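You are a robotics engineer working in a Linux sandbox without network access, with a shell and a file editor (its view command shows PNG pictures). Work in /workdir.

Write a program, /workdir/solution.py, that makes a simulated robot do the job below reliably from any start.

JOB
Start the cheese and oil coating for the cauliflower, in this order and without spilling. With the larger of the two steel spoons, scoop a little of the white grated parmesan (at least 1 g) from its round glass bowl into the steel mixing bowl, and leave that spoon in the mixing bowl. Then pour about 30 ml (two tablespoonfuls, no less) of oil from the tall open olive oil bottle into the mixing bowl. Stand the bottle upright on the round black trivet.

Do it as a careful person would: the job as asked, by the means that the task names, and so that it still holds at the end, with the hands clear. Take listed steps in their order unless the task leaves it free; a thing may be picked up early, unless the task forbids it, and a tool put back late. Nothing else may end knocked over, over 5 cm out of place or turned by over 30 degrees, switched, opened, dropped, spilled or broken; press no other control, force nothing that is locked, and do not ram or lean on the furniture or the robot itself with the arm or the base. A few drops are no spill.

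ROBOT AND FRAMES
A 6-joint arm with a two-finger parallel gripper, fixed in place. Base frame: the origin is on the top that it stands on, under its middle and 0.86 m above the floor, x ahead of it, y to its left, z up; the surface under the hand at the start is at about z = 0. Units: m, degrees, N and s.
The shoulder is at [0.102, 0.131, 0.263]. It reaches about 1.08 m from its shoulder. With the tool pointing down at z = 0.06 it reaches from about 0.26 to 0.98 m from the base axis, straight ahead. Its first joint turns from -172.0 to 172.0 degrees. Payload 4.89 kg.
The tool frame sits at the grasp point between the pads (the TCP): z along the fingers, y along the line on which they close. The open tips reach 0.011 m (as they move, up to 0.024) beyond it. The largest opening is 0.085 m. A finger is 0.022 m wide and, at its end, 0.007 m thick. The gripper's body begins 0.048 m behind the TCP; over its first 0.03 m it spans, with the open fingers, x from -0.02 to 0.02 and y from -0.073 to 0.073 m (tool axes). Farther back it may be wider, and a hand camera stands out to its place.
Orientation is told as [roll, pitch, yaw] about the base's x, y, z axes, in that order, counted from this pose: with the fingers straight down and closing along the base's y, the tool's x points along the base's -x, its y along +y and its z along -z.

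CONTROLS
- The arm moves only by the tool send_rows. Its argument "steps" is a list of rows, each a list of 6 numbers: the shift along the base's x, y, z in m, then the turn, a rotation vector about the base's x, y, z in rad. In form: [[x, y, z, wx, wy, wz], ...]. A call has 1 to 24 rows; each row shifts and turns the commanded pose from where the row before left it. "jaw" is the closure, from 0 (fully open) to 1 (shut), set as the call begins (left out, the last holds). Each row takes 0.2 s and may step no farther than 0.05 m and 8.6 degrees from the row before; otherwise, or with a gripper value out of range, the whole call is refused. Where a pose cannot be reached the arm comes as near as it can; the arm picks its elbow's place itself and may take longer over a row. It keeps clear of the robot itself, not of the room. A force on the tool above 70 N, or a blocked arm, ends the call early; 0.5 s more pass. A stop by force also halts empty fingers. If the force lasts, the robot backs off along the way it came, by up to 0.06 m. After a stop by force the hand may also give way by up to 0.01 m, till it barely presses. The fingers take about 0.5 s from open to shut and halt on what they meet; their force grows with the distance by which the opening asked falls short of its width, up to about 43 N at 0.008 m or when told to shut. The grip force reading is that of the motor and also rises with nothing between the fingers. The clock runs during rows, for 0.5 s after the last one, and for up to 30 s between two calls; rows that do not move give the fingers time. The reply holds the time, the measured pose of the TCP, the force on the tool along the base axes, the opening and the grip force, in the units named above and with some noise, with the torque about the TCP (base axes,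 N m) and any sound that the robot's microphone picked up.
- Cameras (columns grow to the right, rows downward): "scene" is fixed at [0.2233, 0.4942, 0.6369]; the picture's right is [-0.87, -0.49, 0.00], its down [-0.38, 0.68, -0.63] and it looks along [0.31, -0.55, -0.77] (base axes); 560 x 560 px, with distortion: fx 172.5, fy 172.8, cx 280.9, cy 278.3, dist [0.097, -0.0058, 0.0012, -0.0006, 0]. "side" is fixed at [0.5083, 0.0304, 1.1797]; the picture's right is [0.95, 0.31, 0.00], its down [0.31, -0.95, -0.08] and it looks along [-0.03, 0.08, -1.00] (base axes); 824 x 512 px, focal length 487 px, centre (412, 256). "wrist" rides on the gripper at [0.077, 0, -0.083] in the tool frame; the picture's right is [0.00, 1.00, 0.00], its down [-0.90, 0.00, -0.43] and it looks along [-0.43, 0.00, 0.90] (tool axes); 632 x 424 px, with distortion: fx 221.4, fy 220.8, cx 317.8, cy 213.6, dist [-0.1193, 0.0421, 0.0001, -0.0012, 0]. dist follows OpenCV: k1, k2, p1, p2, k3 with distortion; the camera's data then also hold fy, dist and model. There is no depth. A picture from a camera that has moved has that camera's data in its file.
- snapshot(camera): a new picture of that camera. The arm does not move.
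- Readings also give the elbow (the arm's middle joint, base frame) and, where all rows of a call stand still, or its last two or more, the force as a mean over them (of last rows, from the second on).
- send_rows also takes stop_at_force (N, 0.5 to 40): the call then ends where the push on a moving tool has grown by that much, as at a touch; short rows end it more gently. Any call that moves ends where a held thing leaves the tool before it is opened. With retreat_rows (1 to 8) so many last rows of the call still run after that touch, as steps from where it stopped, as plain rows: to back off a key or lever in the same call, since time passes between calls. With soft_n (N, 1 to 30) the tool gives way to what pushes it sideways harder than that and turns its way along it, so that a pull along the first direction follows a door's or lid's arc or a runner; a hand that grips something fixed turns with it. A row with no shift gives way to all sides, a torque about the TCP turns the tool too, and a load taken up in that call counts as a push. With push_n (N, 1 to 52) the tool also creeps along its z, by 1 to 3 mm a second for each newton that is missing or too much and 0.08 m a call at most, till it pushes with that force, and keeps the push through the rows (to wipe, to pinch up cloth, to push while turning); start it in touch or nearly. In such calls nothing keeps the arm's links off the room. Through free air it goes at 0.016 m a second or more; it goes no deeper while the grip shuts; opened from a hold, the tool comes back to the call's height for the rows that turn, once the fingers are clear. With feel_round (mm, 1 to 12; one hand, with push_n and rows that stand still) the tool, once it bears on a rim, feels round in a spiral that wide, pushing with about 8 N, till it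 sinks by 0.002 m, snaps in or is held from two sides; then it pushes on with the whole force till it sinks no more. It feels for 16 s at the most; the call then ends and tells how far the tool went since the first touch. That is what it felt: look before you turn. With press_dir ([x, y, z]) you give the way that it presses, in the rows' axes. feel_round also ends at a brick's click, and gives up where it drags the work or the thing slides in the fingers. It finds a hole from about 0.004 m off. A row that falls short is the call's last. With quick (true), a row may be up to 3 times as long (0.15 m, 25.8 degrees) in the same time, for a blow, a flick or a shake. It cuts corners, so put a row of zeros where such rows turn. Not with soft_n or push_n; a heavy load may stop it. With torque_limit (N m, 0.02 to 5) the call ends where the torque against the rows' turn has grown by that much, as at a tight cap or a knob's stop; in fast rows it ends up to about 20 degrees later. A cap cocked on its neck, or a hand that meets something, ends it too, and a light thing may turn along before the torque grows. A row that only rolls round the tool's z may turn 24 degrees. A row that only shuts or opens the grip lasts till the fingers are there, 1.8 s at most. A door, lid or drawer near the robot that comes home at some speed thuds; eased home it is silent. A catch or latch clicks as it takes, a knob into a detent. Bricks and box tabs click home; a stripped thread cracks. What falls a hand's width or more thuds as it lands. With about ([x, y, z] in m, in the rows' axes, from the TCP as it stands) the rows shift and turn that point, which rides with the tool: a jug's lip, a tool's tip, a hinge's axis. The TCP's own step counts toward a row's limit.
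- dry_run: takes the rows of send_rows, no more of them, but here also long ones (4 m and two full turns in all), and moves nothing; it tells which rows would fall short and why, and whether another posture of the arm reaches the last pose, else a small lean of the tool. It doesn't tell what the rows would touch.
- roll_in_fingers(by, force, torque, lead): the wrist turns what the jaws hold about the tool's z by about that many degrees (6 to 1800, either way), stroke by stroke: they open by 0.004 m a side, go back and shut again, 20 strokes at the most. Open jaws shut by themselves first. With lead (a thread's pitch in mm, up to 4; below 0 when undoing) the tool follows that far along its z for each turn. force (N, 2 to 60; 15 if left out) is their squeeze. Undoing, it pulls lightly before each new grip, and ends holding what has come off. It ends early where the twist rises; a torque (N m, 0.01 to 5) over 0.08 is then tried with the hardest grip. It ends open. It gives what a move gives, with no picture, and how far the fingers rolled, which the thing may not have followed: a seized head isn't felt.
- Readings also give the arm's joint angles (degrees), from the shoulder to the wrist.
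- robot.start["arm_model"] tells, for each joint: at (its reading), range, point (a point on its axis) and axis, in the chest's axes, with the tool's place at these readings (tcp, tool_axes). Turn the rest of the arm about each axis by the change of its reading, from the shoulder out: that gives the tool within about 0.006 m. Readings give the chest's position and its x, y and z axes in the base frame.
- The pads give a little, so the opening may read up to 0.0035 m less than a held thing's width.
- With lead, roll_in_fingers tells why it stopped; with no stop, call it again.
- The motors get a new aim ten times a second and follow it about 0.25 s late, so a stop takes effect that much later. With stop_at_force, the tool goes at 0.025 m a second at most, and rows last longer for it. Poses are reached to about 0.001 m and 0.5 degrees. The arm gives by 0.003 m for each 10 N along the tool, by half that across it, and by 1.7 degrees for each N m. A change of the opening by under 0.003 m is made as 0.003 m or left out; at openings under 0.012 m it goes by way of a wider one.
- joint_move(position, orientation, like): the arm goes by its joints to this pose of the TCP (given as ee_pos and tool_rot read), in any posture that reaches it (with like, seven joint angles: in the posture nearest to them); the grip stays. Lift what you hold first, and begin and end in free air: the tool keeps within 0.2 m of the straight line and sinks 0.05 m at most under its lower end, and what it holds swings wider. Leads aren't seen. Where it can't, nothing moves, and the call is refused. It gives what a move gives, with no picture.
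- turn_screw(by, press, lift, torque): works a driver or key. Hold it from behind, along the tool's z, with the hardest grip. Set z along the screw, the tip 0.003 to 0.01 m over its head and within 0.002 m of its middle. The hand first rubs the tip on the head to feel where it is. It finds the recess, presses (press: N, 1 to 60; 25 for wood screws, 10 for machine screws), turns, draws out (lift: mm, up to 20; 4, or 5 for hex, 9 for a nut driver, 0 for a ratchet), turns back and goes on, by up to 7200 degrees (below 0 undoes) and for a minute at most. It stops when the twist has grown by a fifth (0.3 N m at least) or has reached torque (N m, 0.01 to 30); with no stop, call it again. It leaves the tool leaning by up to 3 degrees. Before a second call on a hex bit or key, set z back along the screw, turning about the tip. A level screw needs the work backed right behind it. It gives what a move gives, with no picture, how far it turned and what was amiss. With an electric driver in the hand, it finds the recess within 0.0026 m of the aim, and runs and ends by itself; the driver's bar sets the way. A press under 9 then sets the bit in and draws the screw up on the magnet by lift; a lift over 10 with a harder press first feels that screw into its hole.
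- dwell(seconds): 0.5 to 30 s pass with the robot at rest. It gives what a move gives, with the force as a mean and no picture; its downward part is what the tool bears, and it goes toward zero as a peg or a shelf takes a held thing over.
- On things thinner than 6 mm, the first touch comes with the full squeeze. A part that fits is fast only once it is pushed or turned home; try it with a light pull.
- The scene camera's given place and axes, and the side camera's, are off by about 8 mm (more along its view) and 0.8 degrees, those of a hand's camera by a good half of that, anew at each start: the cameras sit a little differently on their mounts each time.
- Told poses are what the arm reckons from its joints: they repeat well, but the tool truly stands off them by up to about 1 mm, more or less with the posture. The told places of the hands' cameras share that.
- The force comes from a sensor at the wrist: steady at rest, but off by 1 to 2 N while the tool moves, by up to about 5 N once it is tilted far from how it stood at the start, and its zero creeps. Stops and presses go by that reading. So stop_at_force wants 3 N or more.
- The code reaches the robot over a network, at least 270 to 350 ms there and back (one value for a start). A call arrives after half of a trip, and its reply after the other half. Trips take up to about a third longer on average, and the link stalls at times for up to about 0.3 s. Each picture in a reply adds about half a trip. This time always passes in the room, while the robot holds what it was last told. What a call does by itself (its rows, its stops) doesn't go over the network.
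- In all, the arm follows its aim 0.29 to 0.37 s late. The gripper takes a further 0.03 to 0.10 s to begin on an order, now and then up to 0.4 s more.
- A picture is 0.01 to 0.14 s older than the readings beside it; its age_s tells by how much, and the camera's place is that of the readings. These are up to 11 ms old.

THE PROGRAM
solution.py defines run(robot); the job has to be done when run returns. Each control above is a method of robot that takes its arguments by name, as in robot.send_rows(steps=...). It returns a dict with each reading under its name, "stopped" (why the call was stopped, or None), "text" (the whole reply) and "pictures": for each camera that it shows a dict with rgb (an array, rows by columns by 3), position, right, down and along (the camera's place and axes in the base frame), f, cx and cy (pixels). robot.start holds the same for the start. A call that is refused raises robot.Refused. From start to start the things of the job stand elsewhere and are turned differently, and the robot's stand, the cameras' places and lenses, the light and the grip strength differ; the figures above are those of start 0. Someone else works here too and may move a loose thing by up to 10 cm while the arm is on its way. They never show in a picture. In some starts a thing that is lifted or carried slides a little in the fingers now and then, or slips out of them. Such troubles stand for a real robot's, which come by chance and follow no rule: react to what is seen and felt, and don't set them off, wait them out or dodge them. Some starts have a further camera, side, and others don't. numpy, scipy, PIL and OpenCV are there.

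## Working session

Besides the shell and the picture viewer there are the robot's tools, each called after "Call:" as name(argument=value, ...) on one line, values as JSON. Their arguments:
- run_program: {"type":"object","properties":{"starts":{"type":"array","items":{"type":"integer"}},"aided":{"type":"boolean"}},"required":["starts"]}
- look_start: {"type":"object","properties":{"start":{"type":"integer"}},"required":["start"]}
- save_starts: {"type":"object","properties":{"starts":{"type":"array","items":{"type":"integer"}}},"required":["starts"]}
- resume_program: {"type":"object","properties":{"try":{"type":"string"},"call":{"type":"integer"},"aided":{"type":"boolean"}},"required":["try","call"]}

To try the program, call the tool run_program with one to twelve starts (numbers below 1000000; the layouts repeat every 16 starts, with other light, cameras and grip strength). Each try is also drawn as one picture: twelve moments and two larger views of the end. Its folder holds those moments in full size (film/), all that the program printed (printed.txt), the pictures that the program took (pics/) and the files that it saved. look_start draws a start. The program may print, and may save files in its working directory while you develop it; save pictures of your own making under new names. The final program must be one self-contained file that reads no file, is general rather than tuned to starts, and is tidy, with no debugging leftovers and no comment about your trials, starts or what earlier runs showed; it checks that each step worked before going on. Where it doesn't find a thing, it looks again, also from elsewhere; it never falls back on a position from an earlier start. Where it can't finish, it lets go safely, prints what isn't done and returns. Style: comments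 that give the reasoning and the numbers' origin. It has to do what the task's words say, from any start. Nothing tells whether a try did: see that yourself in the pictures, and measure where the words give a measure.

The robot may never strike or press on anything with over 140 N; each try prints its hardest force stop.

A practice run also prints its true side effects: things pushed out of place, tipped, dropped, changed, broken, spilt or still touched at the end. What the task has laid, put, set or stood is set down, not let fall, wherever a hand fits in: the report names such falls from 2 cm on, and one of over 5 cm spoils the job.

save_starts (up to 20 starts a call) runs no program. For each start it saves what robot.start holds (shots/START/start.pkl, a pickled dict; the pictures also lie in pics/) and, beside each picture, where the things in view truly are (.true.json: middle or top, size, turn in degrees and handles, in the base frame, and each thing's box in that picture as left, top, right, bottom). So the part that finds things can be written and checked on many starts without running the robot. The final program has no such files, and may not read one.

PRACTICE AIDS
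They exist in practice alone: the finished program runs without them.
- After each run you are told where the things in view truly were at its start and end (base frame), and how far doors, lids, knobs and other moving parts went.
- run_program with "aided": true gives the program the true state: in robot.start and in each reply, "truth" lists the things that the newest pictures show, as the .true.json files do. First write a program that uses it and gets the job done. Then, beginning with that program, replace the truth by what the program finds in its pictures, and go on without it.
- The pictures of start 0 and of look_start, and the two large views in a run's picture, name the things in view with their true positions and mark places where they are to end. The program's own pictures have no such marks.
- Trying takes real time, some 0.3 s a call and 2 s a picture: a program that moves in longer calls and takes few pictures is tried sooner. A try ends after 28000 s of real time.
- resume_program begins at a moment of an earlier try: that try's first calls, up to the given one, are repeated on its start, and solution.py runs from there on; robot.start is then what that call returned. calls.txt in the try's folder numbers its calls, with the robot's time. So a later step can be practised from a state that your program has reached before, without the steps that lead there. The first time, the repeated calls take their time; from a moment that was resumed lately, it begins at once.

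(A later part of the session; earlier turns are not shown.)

```bash
cd /workdir/dev; sed -n 1,470p p3_job.py
```

```text
# ---------------------------------------------------------------- moving and looking among the things

SEARCH = 0.13                                 # a thing may have been moved by 0.1 m since it was last seen
WORKSPACE = np.array([0.62, 0.0, 0.0]), 0.85  # middle and half side of a square over what the arm reaches
SIZES = {'mixing bowl': (BOWL_RADIUS, BOWL_HEIGHT), 'parmesan': (GLASS_RADIUS, GLASS_HEIGHT),
         'trivet': (TRIVET_RADIUS, TRIVET_HEIGHT), 'cauliflower': (CAULIFLOWER_RADIUS, CAULIFLOWER_HEIGHT),
         'bottle': (0.04, BOTTLE_HEIGHT), 'spoon': (SPOON_TIP[0], SPOON_TIP[2])}
ROBOT_FOOT = [(0.02, 0.0, 0.19, 0.11), (0.06, 0.0, 0.075, 0.33)]    # its plate and its column
ROOMY = 0.08                                  # a gap beyond this is worth no detour
# The wall and tall things stand 0.3 m or more behind the things of the job, and 0.65 m or more from
# the base. So the arm stays within a fence: 0.22 m round those things, and 0.6 m round the base.
FENCE_SIDES, FENCE_MARGIN, FENCE_RADIUS = heading(np.arange(0, 360, 15)), 0.22, 0.6
DOWNWARD = [fingers_down(azimuth, lean) for azimuth in range(0, 360, 20) for lean in (-15, 0, 15)]
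ATTEMPTS = 8
inverse = np.linalg.inv


def spoon_posts(spoon):
    return [(x, y, radius, z + radius) for x, y, z, radius in carried(spoon, WRAPS['spoon'])]


class Worker:
    """The arm with its camera, what it holds, where each thing was last seen, and what is left to do."""

    def __init__(self, robot):
        self.robot, self.arm = robot, Arm(robot)
        self.mount, self.places, self.overview = np.eye(4), {}, []
        self.fence = np.full(len(FENCE_SIDES), np.inf)
        self.load, self.homes = None, {}                  # the held thing, and where each thing was first taken
        self.grip = self.first_grip = np.eye(4)           # the tool's pose in its frame, now and when it was taken
        self.unladen = 0.0                                # the force sensor's reading before it was lifted
        self.cheese, self.furrows = 0.0, []               # g in the mixing bowl, and the strokes' directions
        self.todo = ['cheese into the bowl', 'spoon left in the bowl', 'oil into the bowl', 'bottle on the trivet']
        self.look()

    def place(self, name):
        return flat(self.places[name][:3, 3])

    def held(self):
        return self.arm.tool @ inverse(self.grip)

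    def done(self, step):
        self.todo = [other for other in self.todo if other != step]

    def blocking(self):
        return hand_parts(self.arm.gap) + [apply(inverse(self.grip), part) for part in HIDES.get(self.load, [])]

    def look(self):
        self.picture = self.robot.snapshot(camera='wrist')['pictures']['wrist']
        self.view = View(self.picture, self.mount, self.arm.tool, self.blocking())
        return self.view

    def view_of_load(self, **options):
        """The last picture again, without the mask over the held thing."""
        return View(self.picture, self.mount, self.view.tool, hand_parts(self.arm.gap), **options)

    def posts(self, without):
        """Upright cylinders round the robot's foot, the spoon and all that stands taller than the clutter."""
        posts = list(ROBOT_FOOT)
        for name in set(self.places) - {self.load, *without}:
            if name == 'spoon':
                posts += spoon_posts(self.places[name])
            elif SIZES[name][1] > CLUTTER:
                posts.append((*self.place(name)[:2], *SIZES[name]))
        return posts

    def swept(self, path):
        """Balls that wrap arm, hand and load along a path; None if the joints cannot follow it."""
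        balls = [hand_balls(self.arm.gap)] + ([carried(inverse(self.grip), WRAPS[self.load])] if self.load else [])
        angles = [joints_for(T, self.arm.posture) for T in path]
        if any(q is None for q in angles) or np.abs(np.diff(angles, axis=0)).max(initial=0) > 90:
            return None
        return np.vstack([np.vstack([links(q)[1], carried(T, np.vstack(balls))]) for T, q in zip(path, angles)])

    def room(self, path, without=(), floor=CLUTTER):
        """The least gap that is kept along a path; -1 if it is out of reach."""
        balls = self.swept(path)
        if balls is None:
            return -1.0
        return min(clearance(balls, self.posts(without), floor), np.min(self.fence - balls[:, :3] @ FENCE_SIDES.T - balls[:, 3:]))

    def route(self, goal, onward=()):
        """The lowest way to the goal that is as roomy as its ends, else the roomiest; None if all are tight.

        Evenly turning joints need not keep a load level, so ways that tip it by 10 degrees more are out.
        The arm must also be able to go on from there through the onward poses.
        """
        start, routes = self.arm.aim, []
        wanted = min(self.room([start]), self.room([goal]), ROOMY) - 0.005
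        for height, inward in ((0, 0), (0.2, 0), (0.28, 0), (0.36, 0), (0.44, 0), (0.3, 0.12), (0.44, 0.12)):
            if height == 0 or inward or height > min(start[2, 3], goal[2, 3]):
                up, over = (shifted(T, max(height - T[2, 3], 0) * UP - inward * flat(T[:3, 3])) for T in (start, goal))
                path = line(start, up)[1:] + swing(up, over, self.arm.posture)[1:] + line(over, goal)[1:]
                tilts = [tilt_of(T @ inverse(self.grip)) for T in path]
                gap = -1 if self.load and max(tilts) > max(tilts[0], tilts[-1]) + 10 else self.room(path)
                if gap > max(min(wanted, 0), -1):
                    routes.append((path, min(gap, max(wanted, 0))))
        return next((path for path, _ in ranked(routes)[:3] if self.arm.reaches([*path, *onward])), None)

    def travel(self, goal):
        path = self.route(goal)
        if path is None:
            raise NoRoom('there is no clear way for the arm')
        self.arm.go(path, speed=0.15 if self.load else 0.22)

    def choose(self, options, path_of, cost=lambda option: 0, **rules):
        """The option whose path has most room, less its cost; 100 degrees of joint travel cost 0.01 m."""
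        merits = []
        for option in options:
            path = path_of(option)
            gap = self.room(path, **rules)
            if gap > -0.01:                   # balls and cylinders are at least that much too big
                travel = np.abs(joints_for(path[0], self.arm.posture) - self.arm.joints).max()
                merits.append((option, min(gap, 0.035) - 1e-4 * travel - cost(option)))
        for option, _ in ranked(merits):
            path = path_of(option)
            if self.route(path[0], path):
                return option
        raise NoRoom('no pose of the arm has room for the next move')

    def survey(self):
        """Sweep the camera over the table from well above the bottle, and find the big things roughly.

        The hand stays within the fence's radius. Its height and lean alternate, for the calibration.
        """
        self.arm.go([shifted(self.arm.aim, (0.45 - self.arm.aim[2, 3]) * UP)])
        for azimuths in (np.linspace(70, -70, 6), np.linspace(-84, 84, 7)):
            self.overview = [self.look()]
            for count, azimuth in enumerate(azimuths):
                radius, height, lean = (0.5, 0.43, 12) if count % 2 else (0.45, 0.48, 0)
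                self.travel(pose(radius * heading(azimuth) + height * UP, fingers_down(azimuth, lean)))
                self.overview.append(self.look())
            calibrate(self.overview, self.mount)
            for name in [name for name in FINDERS if name not in self.places]:
                found, score = FINDERS[name][0](self.overview, *WORKSPACE)
                if score > FINDERS[name][1]:
                    self.places[name] = found
            if len(self.places) == len(FINDERS):
                break
        else:
            raise Trouble('not found: ' + ', '.join(set(FINDERS) - set(self.places)))
        extents = np.array([self.place(name) for name in FINDERS]) @ FENCE_SIDES.T
        self.fence = np.maximum(extents.max(0) + FENCE_MARGIN, FENCE_RADIUS)
        self.mind_cauliflower(self.overview)

    def mind_cauliflower(self, views):
        """It is the one tall thing that lies near enough to the parmesan for the hand to meet it."""
        found, score = find_cauliflower(views, self.place('parmesan'), 0.3)
        if score > 0.6:
            self.places['cauliflower'] = found

    def look_at(self, centre, radius, attitudes, near, tried=(), heights=(0.2, 0.26, 0.32)):
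        """Take a picture from a new pose in which a round patch shows past hand and load.

        Of such poses, sharp views count, and nearness to the pose that the work will start from.
        """
        patch = centre + np.vstack([size * heading(np.arange(0, 360, 24)) for size in (radius / 2, radius, radius + 0.04)])
        ticks = np.linspace(-0.3, 0.3, 11)
        eyes = box(ticks, ticks, heights)
        stands = np.array([pose(centre + eye - axes @ CAMERA, axes) for axes in attitudes for eye in eyes])
        in_tool = np.einsum('nji,nmj->nmi', stands[:, :3, :3], patch - stands[:, None, :3, 3])
        free = self.view.free_of([apply(self.view.tool, part) for part in self.blocking()])
        shown = read(free, self.view.pixels(apply(self.view.tool, in_tool))).mean(1)
        sharpness = np.tile(eyes[:, 2] / (eyes * eyes).sum(1), len(attitudes))      # 5 at best
        aligned = np.einsum('nij,ij->n', stands[:, :3, :3], near[:3, :3])           # 3 when alike, -1 when opposed
        merit = shown + 0.04 * sharpness + 0.03 * aligned - 0.5 * np.linalg.norm(stands[:, :3, 3] - near[:3, 3], axis=1)
        for T in stands[np.argsort(-merit)[:len(stands) // 3]]:
            eye = apply(T, CAMERA)
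            if all(np.linalg.norm(eye - view.told[:3, 3]) > 0.1 for view in tried) and self.room([T]) > 0.025:
                with suppress(NoRoom):
                    self.travel(T)
                    return self.look()
        raise NoRoom('there is no place to look from')

    def locate(self, name, near, attitudes=None):
        """Find a thing again close up, right before it is worked on. One that has moved gets a second look.

        Unless attitudes are given, the hand only turns about the upright, which keeps its load level.
        """
        (finder, least), (radius, height), tried = FINDERS[name], SIZES[name], []
        attitudes = attitudes or [turn(UP, by) @ near[:3, :3] for by in range(-60, 61, 15)]
        for _ in range(5):
            view = self.look_at(self.place(name) + height * UP, radius + 0.03 * len(tried), attitudes, near, tried)
            found, score = finder([view], self.place(name), SEARCH + 0.04 * len(tried))
            if score < least:
                tried.append(view)
                continue
            moved = np.linalg.norm(flat(found[:3, 3]) - self.place(name))
            self.places[name] = found
            if moved < 0.03:
                return
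        raise Trouble(f'the {name} was not found')

    def still_there(self, name):
        """Whether the last picture shows the thing's rim, or an arc of it, where it was. It refines the place."""
        found, score = fit_rim([self.view], name, self.place(name), enough=0.15)
        if score > RIM_SHOWS:
            self.places[name] = found
        return score > RIM_SHOWS

    def take(self, name, grip, least, most):
        """Shut the fingers and check by their opening that the thing is between them."""
        self.arm.grip(0)
        if not least < self.arm.gap < most:
            raise Mishap(f'the fingers shut to {1000 * self.arm.gap:.0f} mm, which is not the {name}')
        self.load, self.grip, self.first_grip, self.arm.holding = name, grip, grip, True
        self.unladen = self.arm.borne
        self.homes.setdefault(name, self.held())

    def let_go(self, opening):
        self.places[self.load], self.load, self.arm.holding = self.held(), None, False
        self.arm.grip(opening)

    def still_holds(self):
        """After a mishap: give the fingers time to shut again, then tell by their opening."""
        self.arm.holding = False
        self.arm.rest(1.0)
        if self.load and self.arm.gap < EMPTY:
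            self.places[self.load], self.load = standing(self.held()[:3, 3], azimuth_of(self.held()[:3, 0])), None
        self.arm.holding = bool(self.load)
        return self.arm.holding


# ---------------------------------------------------------------- the cheese

# The spoon balances about 0.01 m ahead of its middle. The pads take the handle just behind the
# middle, where it is 8 mm wide and arches 10 mm over the table, their tips 1.5 mm over the table.
# The other two holds only serve to fetch it from where a dish is in the fingers' way.
HOLDS, SPOON_OPENING = (-0.012, -0.04, 0.012), 0.024
SPOON_GRIP = pose(HOLDS[0] * X + 0.0023 * UP - TIP_REACH * fingers_down(180, -4)[:, 2], fingers_down(180, -4))
FINGER_TIPS = box((-0.011, 0.011), np.array([-1, 1]) * (SPOON_OPENING / 2 + 0.007), (TIP_REACH,))
# The tip's paths: m ahead of the bowl's middle, m over the table, and the spoon's pitch in degrees.
# Scooping enters steeply to clear the rim, sweeps just over the glass floor and levels up the far wall.
DIVE = [(0.02, 0.1, 0), (0.0, 0.08, 30), (-0.015, 0.06, 55), (-0.015, 0.035, 55)]
SCOOP = [DIVE[-1], (-0.012, 0.01, 55), (-0.002, 0.005, 45), (0.012, 0.005, 37), (0.024, 0.0075, 32), (0.032, 0.014, 27),
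         (0.037, 0.024, 22), (0.041, 0.037, 13), (0.04, 0.056, 0), (0.03, 0.07, -8), DIVE[0]]
# Grated cheese clings to a steep spoon, so it is tipped to 80 degrees with the tip under the rim.
# Drawing the tip back keeps the camera, which then hangs low, off the far rim.
DUMP = [(0.025, 0.125, 0), (0.02, 0.1, 0), (0.015, 0.07, 25), (-0.012, 0.06, 60), (-0.033, 0.064, 80)]
# It is let go with its tip on the floor and its handle as near the rim as the fingers allow.
LEAVE = [DUMP[-1], (0.0, 0.03, 55), (0.008, 0.009, 50)]
ENOUGH, WORTH_CARRYING = 1.5, 0.5             # g: the 1 g asked for with a margin for the estimate, and a third of it


def grams_in(heap):
    """A heap gets higher as it widens. One that covers half the spoon, 900 mm², is about 3.5 g."""
    return 3.5 * (heap / 900e-6) ** 1.5


def spoon_path(worker, bowl, keys, azimuth, veer=0):
    """The tool's poses for the spoon along the azimuth, while its tip runs across the bowl veered from that."""
    keys = np.array(keys)
    marks = np.linspace(0, len(keys) - 1, 3 * len(keys) - 2)
    rows = np.column_stack([np.interp(marks, np.arange(len(keys)), column) for column in keys.T])
    return [spoon_at(worker.place(bowl) + ahead * heading(azimuth + veer), azimuth, 0, height, pitch) @ worker.grip
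            for ahead, height, pitch in rows]


def over_spoon(spoon):
    """The tool's pose 0.1 m over its grip on a spoon that lies level at that pose's place."""
    return shifted(standing(spoon[:3, 3], azimuth_of(spoon[:3, 0])) @ SPOON_GRIP, 0.1 * UP)


def search_spoon(worker, around):
    """Find the large spoon round a place or further out. Returns the bowl that it leans in, or None.

    It is too thin to be told from other utensils in the survey's far views.
    """
    for spot in [around, around, *(around + 0.25 * heading(np.arange(0, 360, 60)))]:
        worker.places.pop('spoon', None)
        try:
            view = worker.look_at(spot, 0.18, DOWNWARD, pose(spot + 0.25 * UP, worker.arm.aim[:3, :3]), heights=(0.32, 0.38))
            guesses = [(None, *hit) for hit in lying_spoons([view], spot, 0.25)[:2] if hit[1] > 0.4]
            for bowl in LEANING:
                if np.linalg.norm(worker.place(bowl) - spot) < 0.2:
                    guess, score = leaning_spoon([view], bowl, worker.place(bowl))
                    if score > 0.7 * LEANS:
                        guesses.append((bowl, guess, 2 * score))
            for bowl, guess, _ in ranked(guesses):
                views = []
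                for side in (1, -1):          # from both sides of the handle, which gives its height
                    near = shifted(over_spoon(guess), side * 0.08 * flat(guess[:3, 1]))
                    views.append(worker.look_at(guess[:3, 3], SPOON_TIP[0], DOWNWARD, near, views))
                spoon, score = leaning_spoon(views, bowl, worker.place(bowl)) if bowl else spoon_in_space(views, guess, view)
                if score > (LEANS if bowl else LIES):
                    worker.places['spoon'] = spoon
                    return bowl
        except NoRoom:
            continue
    raise Trouble('the large spoon was not found')


def gauge_spoon(worker):
    """Measure in the last picture how the spoon sits in the pads, and return the grams on it."""
    view = worker.view_of_load(softness=1.2)  # so near, its edge is broad and mottled
    spoon, score = held_spoon(view, view.tool @ inverse(worker.first_grip), view.tool @ inverse(worker.grip),
                              on_spoon(worker.first_grip[0, 3]))
    if score < HELD:
        raise Mishap('the spoon is not seen in the fingers')
    worker.grip = inverse(spoon) @ view.tool
    return grams_in(heap_on(view, spoon))


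def check_hold(worker):
    """To scoop, the tip must be known to a few millimetres and the fingers must clear the glass."""
    distance, angle = apart(worker.grip, SPOON_GRIP)
    if distance > 0.018 or angle > 14:
        raise Mishap('the spoon sits badly in the fingers')


def grasp_spoon(worker, along):
    """Go down to the handle at that place and take it. Tells whether the fingers got there."""
    arm, spoon, pads = worker.arm, worker.places['spoon'], on_spoon(along)
    grip = shifted(SPOON_GRIP, (along - HOLDS[0]) * X)
    # A handle that is rolled by 14 degrees against the pads flips on edge; up to that they lay it flat.
    roll = Rotation.from_matrix(spoon[:3, :3]).as_euler('ZYX', degrees=True)[2]
    askew = all_moves(roll=-0.4 * roll, pivot=pads)[0]

    def descent(twist):
        """The last joint has a gap in its range; the closing fingers undo a small twist."""
        grasp = all_moves(azimuth=twist, pivot=apply(spoon, pads))[0] @ spoon @ askew @ grip
        grasp = shifted(grasp, max(0.0015 - apply(grasp, FINGER_TIPS)[:, 2].min(), 0) * UP)
        return line(shifted(grasp, 0.085 * UP), grasp)

    twist = worker.choose((0, 6, -6, 12, -12, 18, -18), descent, lambda twist: abs(twist) / 100,
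                          without=['spoon', 'mixing bowl'], floor=-1)
    worker.travel(descent(twist)[0])
    if spoon[2, 3] < 0.01:                    # in a bowl, too little of it shows for this check
        spoon, score = fit_spoon([worker.look()], spoon, [0.001, 0.001, 0, 0.7, 0, 0])
        if score < 0.8 * LIES:
            raise Mishap('the spoon is no longer where it lay')
    path = descent(twist)
    arm.follow(path, speed=0.025, stop_at_force=5)
    if arm.tool[2, 3] > path[-1][2, 3] + 0.004:
        arm.go(path[:1], speed=0.08)
        return False
    worker.take('spoon', shifted(grip, (arm.tool - spoon @ askew @ grip)[2, 3] * UP), EMPTY, 0.014)
    return True


def pick_spoon(worker):
    if not any(grasp_spoon(worker, along) for along in HOLDS):
        raise Mishap('the fingers do not get down to the spoon')
    worker.arm.go([shifted(worker.arm.aim, 0.1 * UP)], speed=0.08)
    worker.look()
    gauge_spoon(worker)


def lay_spoon(worker):
    """Lay the spoon where it first lay. The pads swing down round its tip, which levels one that hangs."""
    home = standing(worker.homes['spoon'][:3, 3], azimuth_of(worker.homes['spoon'][:3, 0]))
    reach = SPOON_TIP[0] - HOLDS[0]
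    path = [shifted(home @ SPOON_GRIP, reach * ((1 - cos(angle)) * home[:3, 0] + sin(angle) * UP) + 0.002 * UP)
            for angle in range(90, -1, -10)]
    worker.travel(shifted(path[0], 0.04 * UP))
    worker.arm.go(path[:1], speed=0.08)
    worker.arm.holding = False
    worker.arm.follow(path, stop_at_force=10)
    worker.grip = SPOON_GRIP
    worker.let_go(SPOON_OPENING)


def bring_over(worker, bowl, keys, veers, cost):
    """Carry the spoon to the start of a path in a bowl. Returns its azimuth and veer, and the grams on the spoon."""
    def plan():
        return worker.choose(list(product(range(0, 360, 10), veers)), lambda way: spoon_path(worker, bowl, keys, *way),
                             lambda way: cost(*way), without=[bowl], floor=-1)

    for _ in range(3):
        worker.locate(bowl, spoon_path(worker, bowl, keys, *plan())[0])
        gauge_spoon(worker)
        if bowl == 'parmesan':
            check_hold(worker)
            worker.mind_cauliflower([worker.view])
        way = plan()
        worker.travel(spoon_path(worker, bowl, keys, *way)[0])
        worker.look()
        grams = gauge_spoon(worker)
        if worker.still_there(bowl):
            return way, grams
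    raise Trouble(f'the {bowl} does not show under the spoon')


def scoop(worker):
    """Scoop till there is enough on the spoon to carry over."""
    def in_furrow(azimuth, veer):
        """The cheese does not run back, so a stroke must end 60 degrees beside the earlier ones."""
        return 1e-4 * abs(veer) + sum(0.04 * max(1 - abs(wrap(azimuth + veer - old)) / 60, 0) for old in worker.furrows)

    while len(worker.furrows) < ATTEMPTS:
        check_hold(worker)
        way, _ = bring_over(worker, 'parmesan', DIVE + SCOOP, (0, -35, 35) if worker.furrows else (0,), in_furrow)
        check_hold(worker)
        worker.arm.go(spoon_path(worker, 'parmesan', DIVE, *way), speed=0.1)
        worker.furrows.append(sum(way))
        worker.arm.go(spoon_path(worker, 'parmesan', SCOOP, *way), speed=0.045, spin=16)
        worker.look()
        if gauge_spoon(worker) >= WORTH_CARRYING:
            return
    raise Trouble('too little cheese stays on the spoon')


def tip_out(worker):
    """Tip the spoon over in the mixing bowl and count what has come off. Returns the spoon's azimuth."""
    def in_the_way(azimuth, _):
        """The handle will stand out over the rim, so it should be 0.05 m clear of the work with the bottle."""
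        spoon = spoon_at(worker.place('mixing bowl'), azimuth, *LEANING['mixing bowl'])
        return 0.5 * max(0.05 - clearance(later, spoon_posts(spoon), floor=-1), 0)

    arm, later = worker.arm, space_for_oil(worker)
    (azimuth, _), grams = bring_over(worker, 'mixing bowl', DUMP + LEAVE, (0,), in_the_way)
    path = spoon_path(worker, 'mixing bowl', DUMP, azimuth)
    arm.go(path[:7], speed=0.08, spin=25)
    worker.cheese += grams                    # it is under the rim now, and stays there if the spoon falls
    arm.go(path[7:], speed=0.08, spin=25)
    worker.look()
    if gauge_spoon(worker) > 0.3:
        arm.send([shifted(path[-1], by * UP) for by in (0.02, 0) * 4])
        worker.look()
        worker.cheese -= min(gauge_spoon(worker), grams)
    return azimuth


def leave_in_bowl(worker, azimuth):
    arm = worker.arm
    arm.go(spoon_path(worker, 'mixing bowl', LEAVE, azimuth), speed=0.04, spin=20)
    worker.let_go(SPOON_OPENING)
    arm.go([shifted(arm.aim, 0.02 * UP - 0.06 * arm.aim[:3, 2])], speed=0.08)
    worker.locate('mixing bowl', arm.aim, DOWNWARD)
    spoon, score = leaning_spoon([worker.view], 'mixing bowl', worker.place('mixing bowl'))
    if score < LEANS:
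        raise Mishap('the spoon is not seen in the mixing bowl')
    worker.places['spoon'] = spoon


def spoon_over(worker):
    """Go to and fro with the held spoon till enough cheese is in the mixing bowl, and leave it there."""
    while True:
        if worker.cheese < ENOUGH:
            scoop(worker)
        azimuth = tip_out(worker)
        if worker.cheese >= ENOUGH:
            return leave_in_bowl(worker, azimuth)
        worker.arm.go(spoon_path(worker, 'mixing bowl', DUMP, azimuth)[::-1], speed=0.1)


def add_cheese(worker):
    # Utensils are laid out where the work is, so the search begins amid bowl, trivet and bottle.
    arm, around = worker.arm, np.mean([worker.place(name) for name in ('mixing bowl', 'trivet', 'bottle')], 0)
    for _ in range(2 * ATTEMPTS):
        try:
            if worker.load:                   # it sits badly: lay it down, to take it anew
                lay_spoon(worker)
            arm.grip(SPOON_OPENING)
            if 'spoon' in worker.places:
                around = worker.place('spoon')
                arm.go([shifted(arm.aim, max(0.16 - arm.aim[2, 3], 0.02) * UP)], speed=0.08)
            if search_spoon(worker, around) != 'mixing bowl' or worker.cheese < ENOUGH:
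                pick_spoon(worker)
                spoon_over(worker)
            return worker.done('spoon left in the bowl')
        except Mishap as mishap:
            print('Trying again:', mishap)
            if worker.still_holds():
                arm.follow([shifted(arm.aim, max(0.16 - arm.aim[2, 3], 0) * UP)], speed=0.08)
        finally:
            if worker.cheese >= ENOUGH:
                worker.done('cheese into the bowl')
```

```bash
cd /workdir/dev; sed -n 471,832p p3_job.py
```

```text
    raise Trouble('the spoon keeps getting away')


# ---------------------------------------------------------------- the oil

# The pads take the bottle at its middle of mass, so that it does not twist in them; they can bear
# it 20 mm off. With the fingers dipped, the wrist clears the mixing bowl.
GRIP_HEIGHT, SLIDE = 0.12, 0.02
BODY_GAP = 0.055, 0.066                       # the opening round its 60 mm, with the give of the pads
FOOT_HEIGHT = 0.135                           # while pouring: the lower knuckle then clears the clutter
EARLIEST_ONSET = 82                           # the tilt at which oil that reaches the shoulder begins to run
# The oil lies flat, and can be gauged, up to 7 degrees short of where it begins to run.
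GAUGED_AT = np.array([-10, -9, -8])
WANTED, LEAST = 37.0, 34.0                    # ml: 30, and a margin for the gauge's error of 2 to 3 ml


def search_bottle(worker):
    """Views from the left, the right and the middle give the bottle's place and how it is turned."""
    for attempt in range(3):
        views, radial = [], azimuth_of(worker.place('bottle') - SHOULDER)
        for aside in (40, -40, 0):
            for share, distance in product((1, 0.75, 0.5, 0.25), (0.43 + 0.05 * attempt, 0.5 + 0.05 * attempt)):
                axes = fingers_level(radial + share * aside, 50 - CAMERA_LEAN)
                sight = cos(50) * heading(radial + share * aside) - sin(50) * UP
                T = pose(worker.place('bottle') + 0.1 * UP - distance * sight - axes @ CAMERA, axes)
                if worker.room([T]) > 0.025 and worker.route(T):
                    worker.travel(T)
                    views.append(worker.look())
                    break
        bottle, score = find_bottle(views, worker.place('bottle'), SEARCH + 0.06 * attempt) if views else (None, 0)
        if score > FINDERS['bottle'][1]:
            on_trivet = np.linalg.norm(bottle[:3, 3] - worker.place('trivet')) < TRIVET_RADIUS
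            worker.places['bottle'] = shifted(bottle, on_trivet * TRIVET_HEIGHT * UP)
            return
    raise Trouble('no upright bottle was found')


def measure_bottle(worker):
    """Measure how the bottle sits in the pads. Tells whether they are seen and felt to hold its body."""
    worker.look()
    view = worker.view_of_load(softness=1.2)
    bottle, score = held_bottle(view, worker.held(), worker.grip[:3, 3])
    worker.grip = inverse(bottle) @ view.tool
    return score > STANDS and worker.arm.gap > BODY_GAP[0]


def check_bottle(worker):
    if not measure_bottle(worker) or abs(worker.grip[2, 3] - GRIP_HEIGHT) > SLIDE:
        raise Mishap('the bottle has slid in the fingers')


def bottle_grip(short=0.0, dip=10):
    """The held bottle's x axis is taken along the fingers, as its four faces are alike in shape."""
    return pose(GRIP_HEIGHT * UP - short * X, fingers_level(0, dip))


def approach(worker, option):
    """The tool's way to the bottle from 0.15 m off, a pose that turns it to face the hand, and the way up."""
    face, askew, short, dip = option
    grasp, turned = (worker.places['bottle'] @ standing(np.zeros(3), face + by) @ bottle_grip(short, dip)
                     for by in (askew, 2 * askew))
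    back = -flat(grasp[:3, 2])
    return [shifted(grasp, 0.11 * UP + 0.15 * back), *line(shifted(grasp, 0.03 * UP + 0.085 * back), grasp, 4), turned,
            shifted(grasp, 0.02 * UP), shifted(grasp, 0.11 * UP + 0.03 * back)]


def plan_grip(worker):
    """Which face the hand comes to, how far askew, how far short of the axis it stops, and its dip.

    The last three help at the edge of the arm's reach.
    """
    options = [(face, askew, short, dip) for face in (0, 90, 180, 270) for askew in range(-28, 29, 7)
               for short, dip in ((0, 10), (0.012, 10), (0.012, 0))]
    return worker.choose(options, lambda option: approach(worker, option),
                         lambda option: abs(option[1]) / 700 + option[2] - option[3] / 500, without=['bottle'])


def take_bottle(worker):
    arm, option = worker.arm, plan_grip(worker)
    for stage in (0, 1):                      # it may be moved meanwhile, so the hand looks twice as it nears
        worker.travel(approach(worker, option)[stage])
        bottle, score = fit_bottle([worker.look()], worker.places['bottle'], [0.002, 0.002, 0, 1, 0, 0])
        if score < STANDS:
            raise Mishap('the bottle is no longer where it stood')
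        worker.places['bottle'] = bottle
    _, *path, turned, raised, lifted = approach(worker, option)
    arm.go(path, speed=0.06)
    if option[1]:                             # friction would keep it askew in the pads, so it is turned where it stands
        arm.grip(0)
        arm.go([turned], spin=15)
        arm.grip(FULL_OPENING)
        arm.go(path[-1:], spin=15)
    worker.take('bottle', bottle_grip(*option[2:]), *BODY_GAP)
    arm.go([raised], speed=0.03)
    check_bottle(worker)
    arm.go([lifted], speed=0.08)
    check_bottle(worker)


def holding_bottle(worker, foot, azimuth, roll=0.0):
    """The tool's pose with the bottle's foot there, the fingers along the azimuth, rolled about them."""
    return pose(foot, turn(UP, azimuth) @ turn(X, roll)) @ worker.grip


def tilting(worker, way, tilts):
    """Tool poses that roll the bottle about its foot's height, the mouth staying over the bowl.

    The stream carries on a little, so the mouth stays 10 mm short of the middle.
    """
    azimuth, side, higher = way
    return [holding_bottle(worker, worker.place('mixing bowl') + (FOOT_HEIGHT + higher) * UP
                           + (BOTTLE_HEIGHT + 0.01) * sin(tilt) * heading(azimuth + 90 * side), azimuth, side * tilt)
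            for tilt in tilts]


def plan_pour(worker):
    """The way to tilt: the fingers' azimuth, the side, and how much higher it must be to clear the spoon."""
    radial = azimuth_of(worker.place('mixing bowl') - SHOULDER)
    ways = [(radial + by, side, higher) for by in range(-80, 81, 8) for side in (-1, 1) for higher in (0, 0.04)]
    return worker.choose(ways, lambda way: tilting(worker, way, range(0, 91, 10)),
                         lambda way: 1.5e-4 * abs(way[0] - radial) + 0.7 * way[2], floor=0)


def space_for_oil(worker):
    """Balls round all that taking the bottle and pouring will sweep, planned ahead on a copy of the worker."""
    ahead = copy(worker)
    ahead.arm, ahead.load = copy(worker.arm), None
    ahead.arm.posture, ahead.arm.gap = FLIPPED, FULL_OPENING
    ahead.route = lambda goal, onward: True   # the way there depends on where the arm will then be
    ahead.places = {name: T for name, T in worker.places.items() if name != 'spoon'}
    balls = [np.zeros((1, 4))]
    with suppress(NoRoom):                    # closer looks may still show a way
        balls.append(ahead.swept(approach(ahead, plan_grip(ahead))))
    ahead.load, ahead.grip = 'bottle', bottle_grip()
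    with suppress(NoRoom):
        balls.append(ahead.swept(tilting(ahead, plan_pour(ahead), range(0, 91, 10))))
    return np.vstack(balls)


def come_to_pour(worker):
    """Carry the bottle over the mixing bowl, and return the way to tilt it."""
    before = worker.place('mixing bowl')
    worker.locate('mixing bowl', tilting(worker, plan_pour(worker), [0])[0])
    if np.linalg.norm(worker.place('mixing bowl') - before) > 0.015:      # then the spoon has moved with it
        worker.places['spoon'] = leaning_spoon([worker.view], 'mixing bowl', worker.place('mixing bowl'))[0]
    way = plan_pour(worker)
    worker.travel(tilting(worker, way, [0])[0])
    return way


class Gauge:
    """Reads the oil in the tilted bottle at one pose of the tool, so that all readings err alike."""

    def __init__(self, worker, oil, stand):
        self.worker, self.oil, self.stand = worker, oil, stand
        self.prints = self.surface = None

    def read(self):
        """The ml in the bottle, or NaN if the oil's line does not show."""
        worker = self.worker
        worker.arm.go([self.stand], spin=10)
        worker.look()
        view = worker.view_of_load()
        if self.prints is None:
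            self.prints = contour_prints(view, worker.held()[None])
        else:
            worker.grip = inverse(track_bottle(view, worker.held(), worker.grip[:3, 3], self.prints)[0]) @ view.tool
        surface, score = oil_surface(view, worker.held(), self.surface)
        if score < OIL_SHOWS:
            return np.nan
        self.surface = surface
        return self.oil.volume(worker.held()[2, :3], surface)


def middle_of(readings):
    """The median of the readings that came to something."""
    if np.isnan(readings).all():
        raise Mishap("the oil's surface does not show")
    return np.nanmedian(readings)


def steady(gauges, earlier=0.0):
    """Readings that agree within 7 ml, or have fallen alike from earlier ones. They differ while the oil sways."""
    for _ in range(3):
        readings = np.array([gauge.read() for gauge in gauges])
        if np.ptp(readings - earlier) < 7:
            break
    return readings


def pour_portion(worker, way, oil, volume, portion):
    """One call times the flow exactly. Returns its seconds: 0.1 for each ml, and 0.8 while tilting in and out."""
    still = round(portion / 2)
    seconds = 0.2 * still + 0.8
    top = oil.tilt_for(volume - oil.clinging - oil.head_for(portion, seconds))
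    short = [7.5, 5, 2.5, 0.8, 0] + [0] * still + [0.8, 2.5, 5, 8.5, 12, 14]
    oil.before = volume
    if not worker.arm.send(tilting(worker, way, top - np.array(short))):
        raise Trouble('the arm did not follow the pour')
    worker.arm.rest(3.0)                      # for the oil to calm down
    return seconds


def first_readings(worker, way, oil):
    """Gauges at three tilts that suit the fill, and their readings. The tilts are found from below."""
    onset = EARLIEST_ONSET
    worker.arm.go(tilting(worker, way, np.linspace(0, onset + GAUGED_AT[0], 10)), speed=0.15, spin=25)
    check_bottle(worker)
    for _ in range(3):
        gauges = [Gauge(worker, oil, stand) for stand in tilting(worker, way, onset + GAUGED_AT)]
        readings, assumed = steady(gauges), onset
        if np.isnan(readings).all():          # the line of a low fill still lies behind the label
            onset += 2
        else:
            onset = oil.tilt_for(middle_of(readings) - oil.clinging)
        if abs(onset - assumed) < 1:
            break
    return gauges, readings


def pour_portions(worker, way, oil):
    """Pour in shrinking portions, for each may come out a third off, and gauge after each."""
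    gauges, first = first_readings(worker, way, oil)
    volume = middle_of(first)
    oil.book(volume)                          # a mishap may have kept the last portion from being gauged
    for _ in range(ATTEMPTS):
        if oil.poured >= LEAST or not worker.still_there('mixing bowl'):
            return
        if abs(worker.grip[2, 3] - GRIP_HEIGHT) > SLIDE:
            raise Mishap('the bottle has slid in the fingers')
        portion = np.clip(0.75 * (WANTED - oil.poured), 4, 20)
        seconds = pour_portion(worker, way, oil, volume, portion)
        volume = middle_of(first) + middle_of(steady(gauges, first) - first)
        oil.mend(oil.book(volume), portion, seconds)


def pour(worker, oil):
    arm = worker.arm
    for _ in range(3):
        way = come_to_pour(worker)
        try:
            pour_portions(worker, way, oil)
        finally:                              # whatever happened, the bottle comes upright
            arm.holding = False
            arm.go(tilting(worker, way, np.linspace(tilt_of(worker.held()), 0, 10)), speed=0.15, spin=25)
            arm.holding = True
        if oil.poured >= LEAST:
            return
    raise Trouble(f'only {oil.poured:.0f} ml of oil ran out')


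def set_down(worker, bottle, doubt=0.0):
    """Lower the bottle to that pose till it bears, then open and draw back. Tells whether anything bore it.

    It may slide at any time, and may hang lower than reckoned by the doubt, so the hand feels its way.
    """
    arm, down = worker.arm, bottle @ worker.grip
    worker.travel(shifted(down, (0.08 + doubt) * UP))
    if arm.follow([shifted(down, -0.008 * UP)], speed=0.012, stop_at_force=5):
        arm.go([shifted(down, 0.08 * UP)], speed=0.08)
        return False
    worker.let_go(FULL_OPENING)
    worker.places['bottle'] = bottle
    back_off(worker)
    return True


def put_back(worker):
    """Stand the bottle where it first stood. If its 7 N are off the hand and its foot bears, it stays there."""
    arm = worker.arm
    if arm.borne < worker.unladen + 3.5 and not arm.follow([shifted(arm.aim, -0.01 * UP)], speed=0.012, stop_at_force=5):
        worker.let_go(FULL_OPENING)
        return back_off(worker)
    doubt = 0 if measure_bottle(worker) else BOTTLE_HEIGHT - worker.grip[2, 3]
    arm.go([shifted(arm.aim, doubt * UP)], speed=0.08)
    if not set_down(worker, worker.homes['bottle'], doubt):
        raise Mishap('the bottle does not meet the table')


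def back_off(worker):
    """Draw the open fingers away from the bottle."""
    arm = worker.arm
    arm.go([shifted(arm.aim, 0.03 * UP - 0.085 * flat(arm.aim[:3, 2]))], speed=0.06)


def set_on_trivet(worker):
    def on_trivet(azimuth):
        return pose(worker.place('trivet') + TRIVET_HEIGHT * UP, turn(UP, azimuth))

    def descent(azimuth):
        down = on_trivet(azimuth) @ worker.grip
        return line(shifted(down, 0.08 * UP), down) + [shifted(down, 0.03 * UP - 0.085 * heading(azimuth))]

    def plan():
        radial = azimuth_of(worker.place('trivet') - SHOULDER)
        return worker.choose(radial + np.arange(-50, 51, 10), descent, lambda azimuth: 1e-4 * abs(azimuth - radial), floor=-1)

    for _ in range(3):
        worker.locate('trivet', descent(plan())[0])
        check_bottle(worker)
        if set_down(worker, on_trivet(plan())):
            break
    else:
        raise Trouble('the bottle does not meet the trivet')
    stands = fit_bottle([worker.look()], worker.places['bottle'], [0.002, 0.002, 0.002, 1, 0, 0])[1] > STANDS
    aim = worker.arm.aim
    worker.locate('trivet', aim, [fingers_level(azimuth_of(aim[:3, 2]), dip) for dip in (10, 25, 40)])
    if not stands or np.linalg.norm(worker.place('bottle') - worker.place('trivet')) > TRIVET_RADIUS - 0.045:
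        raise Mishap('the bottle does not stand wholly on the trivet')


def add_oil(worker):
    arm, oil = worker.arm, Oil()
    arm.grip(FULL_OPENING)
    radial = azimuth_of(worker.place('bottle') - SHOULDER)
    worker.travel(pose(0.55 * heading(radial) + 0.45 * UP, fingers_down(radial)))
    arm.change_posture(pose(0.62 * heading(radial) + 0.47 * UP, fingers_level(radial, 20)), FLIPPED)
    for _ in range(ATTEMPTS):
        try:
            if worker.load:                   # it has slid, and is to be taken anew
                put_back(worker)
            search_bottle(worker)
            take_bottle(worker)
            if oil.poured < LEAST:
                pour(worker, oil)
            worker.done('oil into the bowl')
            set_on_trivet(worker)
            return worker.done('bottle on the trivet')
        except Mishap as mishap:
            print('Trying again:', mishap)
            if not worker.still_holds():
                arm.grip(FULL_OPENING)
                back_off(worker)
    raise Trouble('the bottle keeps getting away')


def give_up(worker):
    """Put what is held back where it was taken from, or else straight down, and lift the hand clear."""
    arm = worker.arm
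    if not worker.still_holds():
        return
    with suppress(Trouble):
        (lay_spoon if worker.load == 'spoon' else put_back)(worker)
    if worker.load:
        arm.holding = False
        arm.follow([shifted(arm.aim, -arm.aim[2, 3] * UP)], speed=0.012, stop_at_force=4)
        worker.let_go(min(arm.gap + 0.024, FULL_OPENING))
    arm.go([shifted(arm.aim, 0.02 * UP - 0.06 * arm.aim[:3, 2])], speed=0.06)


def run(robot):
    worker = Worker(robot)
    try:
        worker.survey()
        add_cheese(worker)
        add_oil(worker)
    except (Trouble, robot.Refused) as trouble:
        print(f"Stopped: {trouble}. Not done: {', '.join(worker.todo)}.")
        try:
            give_up(worker)
        except (Trouble, robot.Refused) as trouble:
            print(f'The hand could not be cleared: {trouble}.')
```

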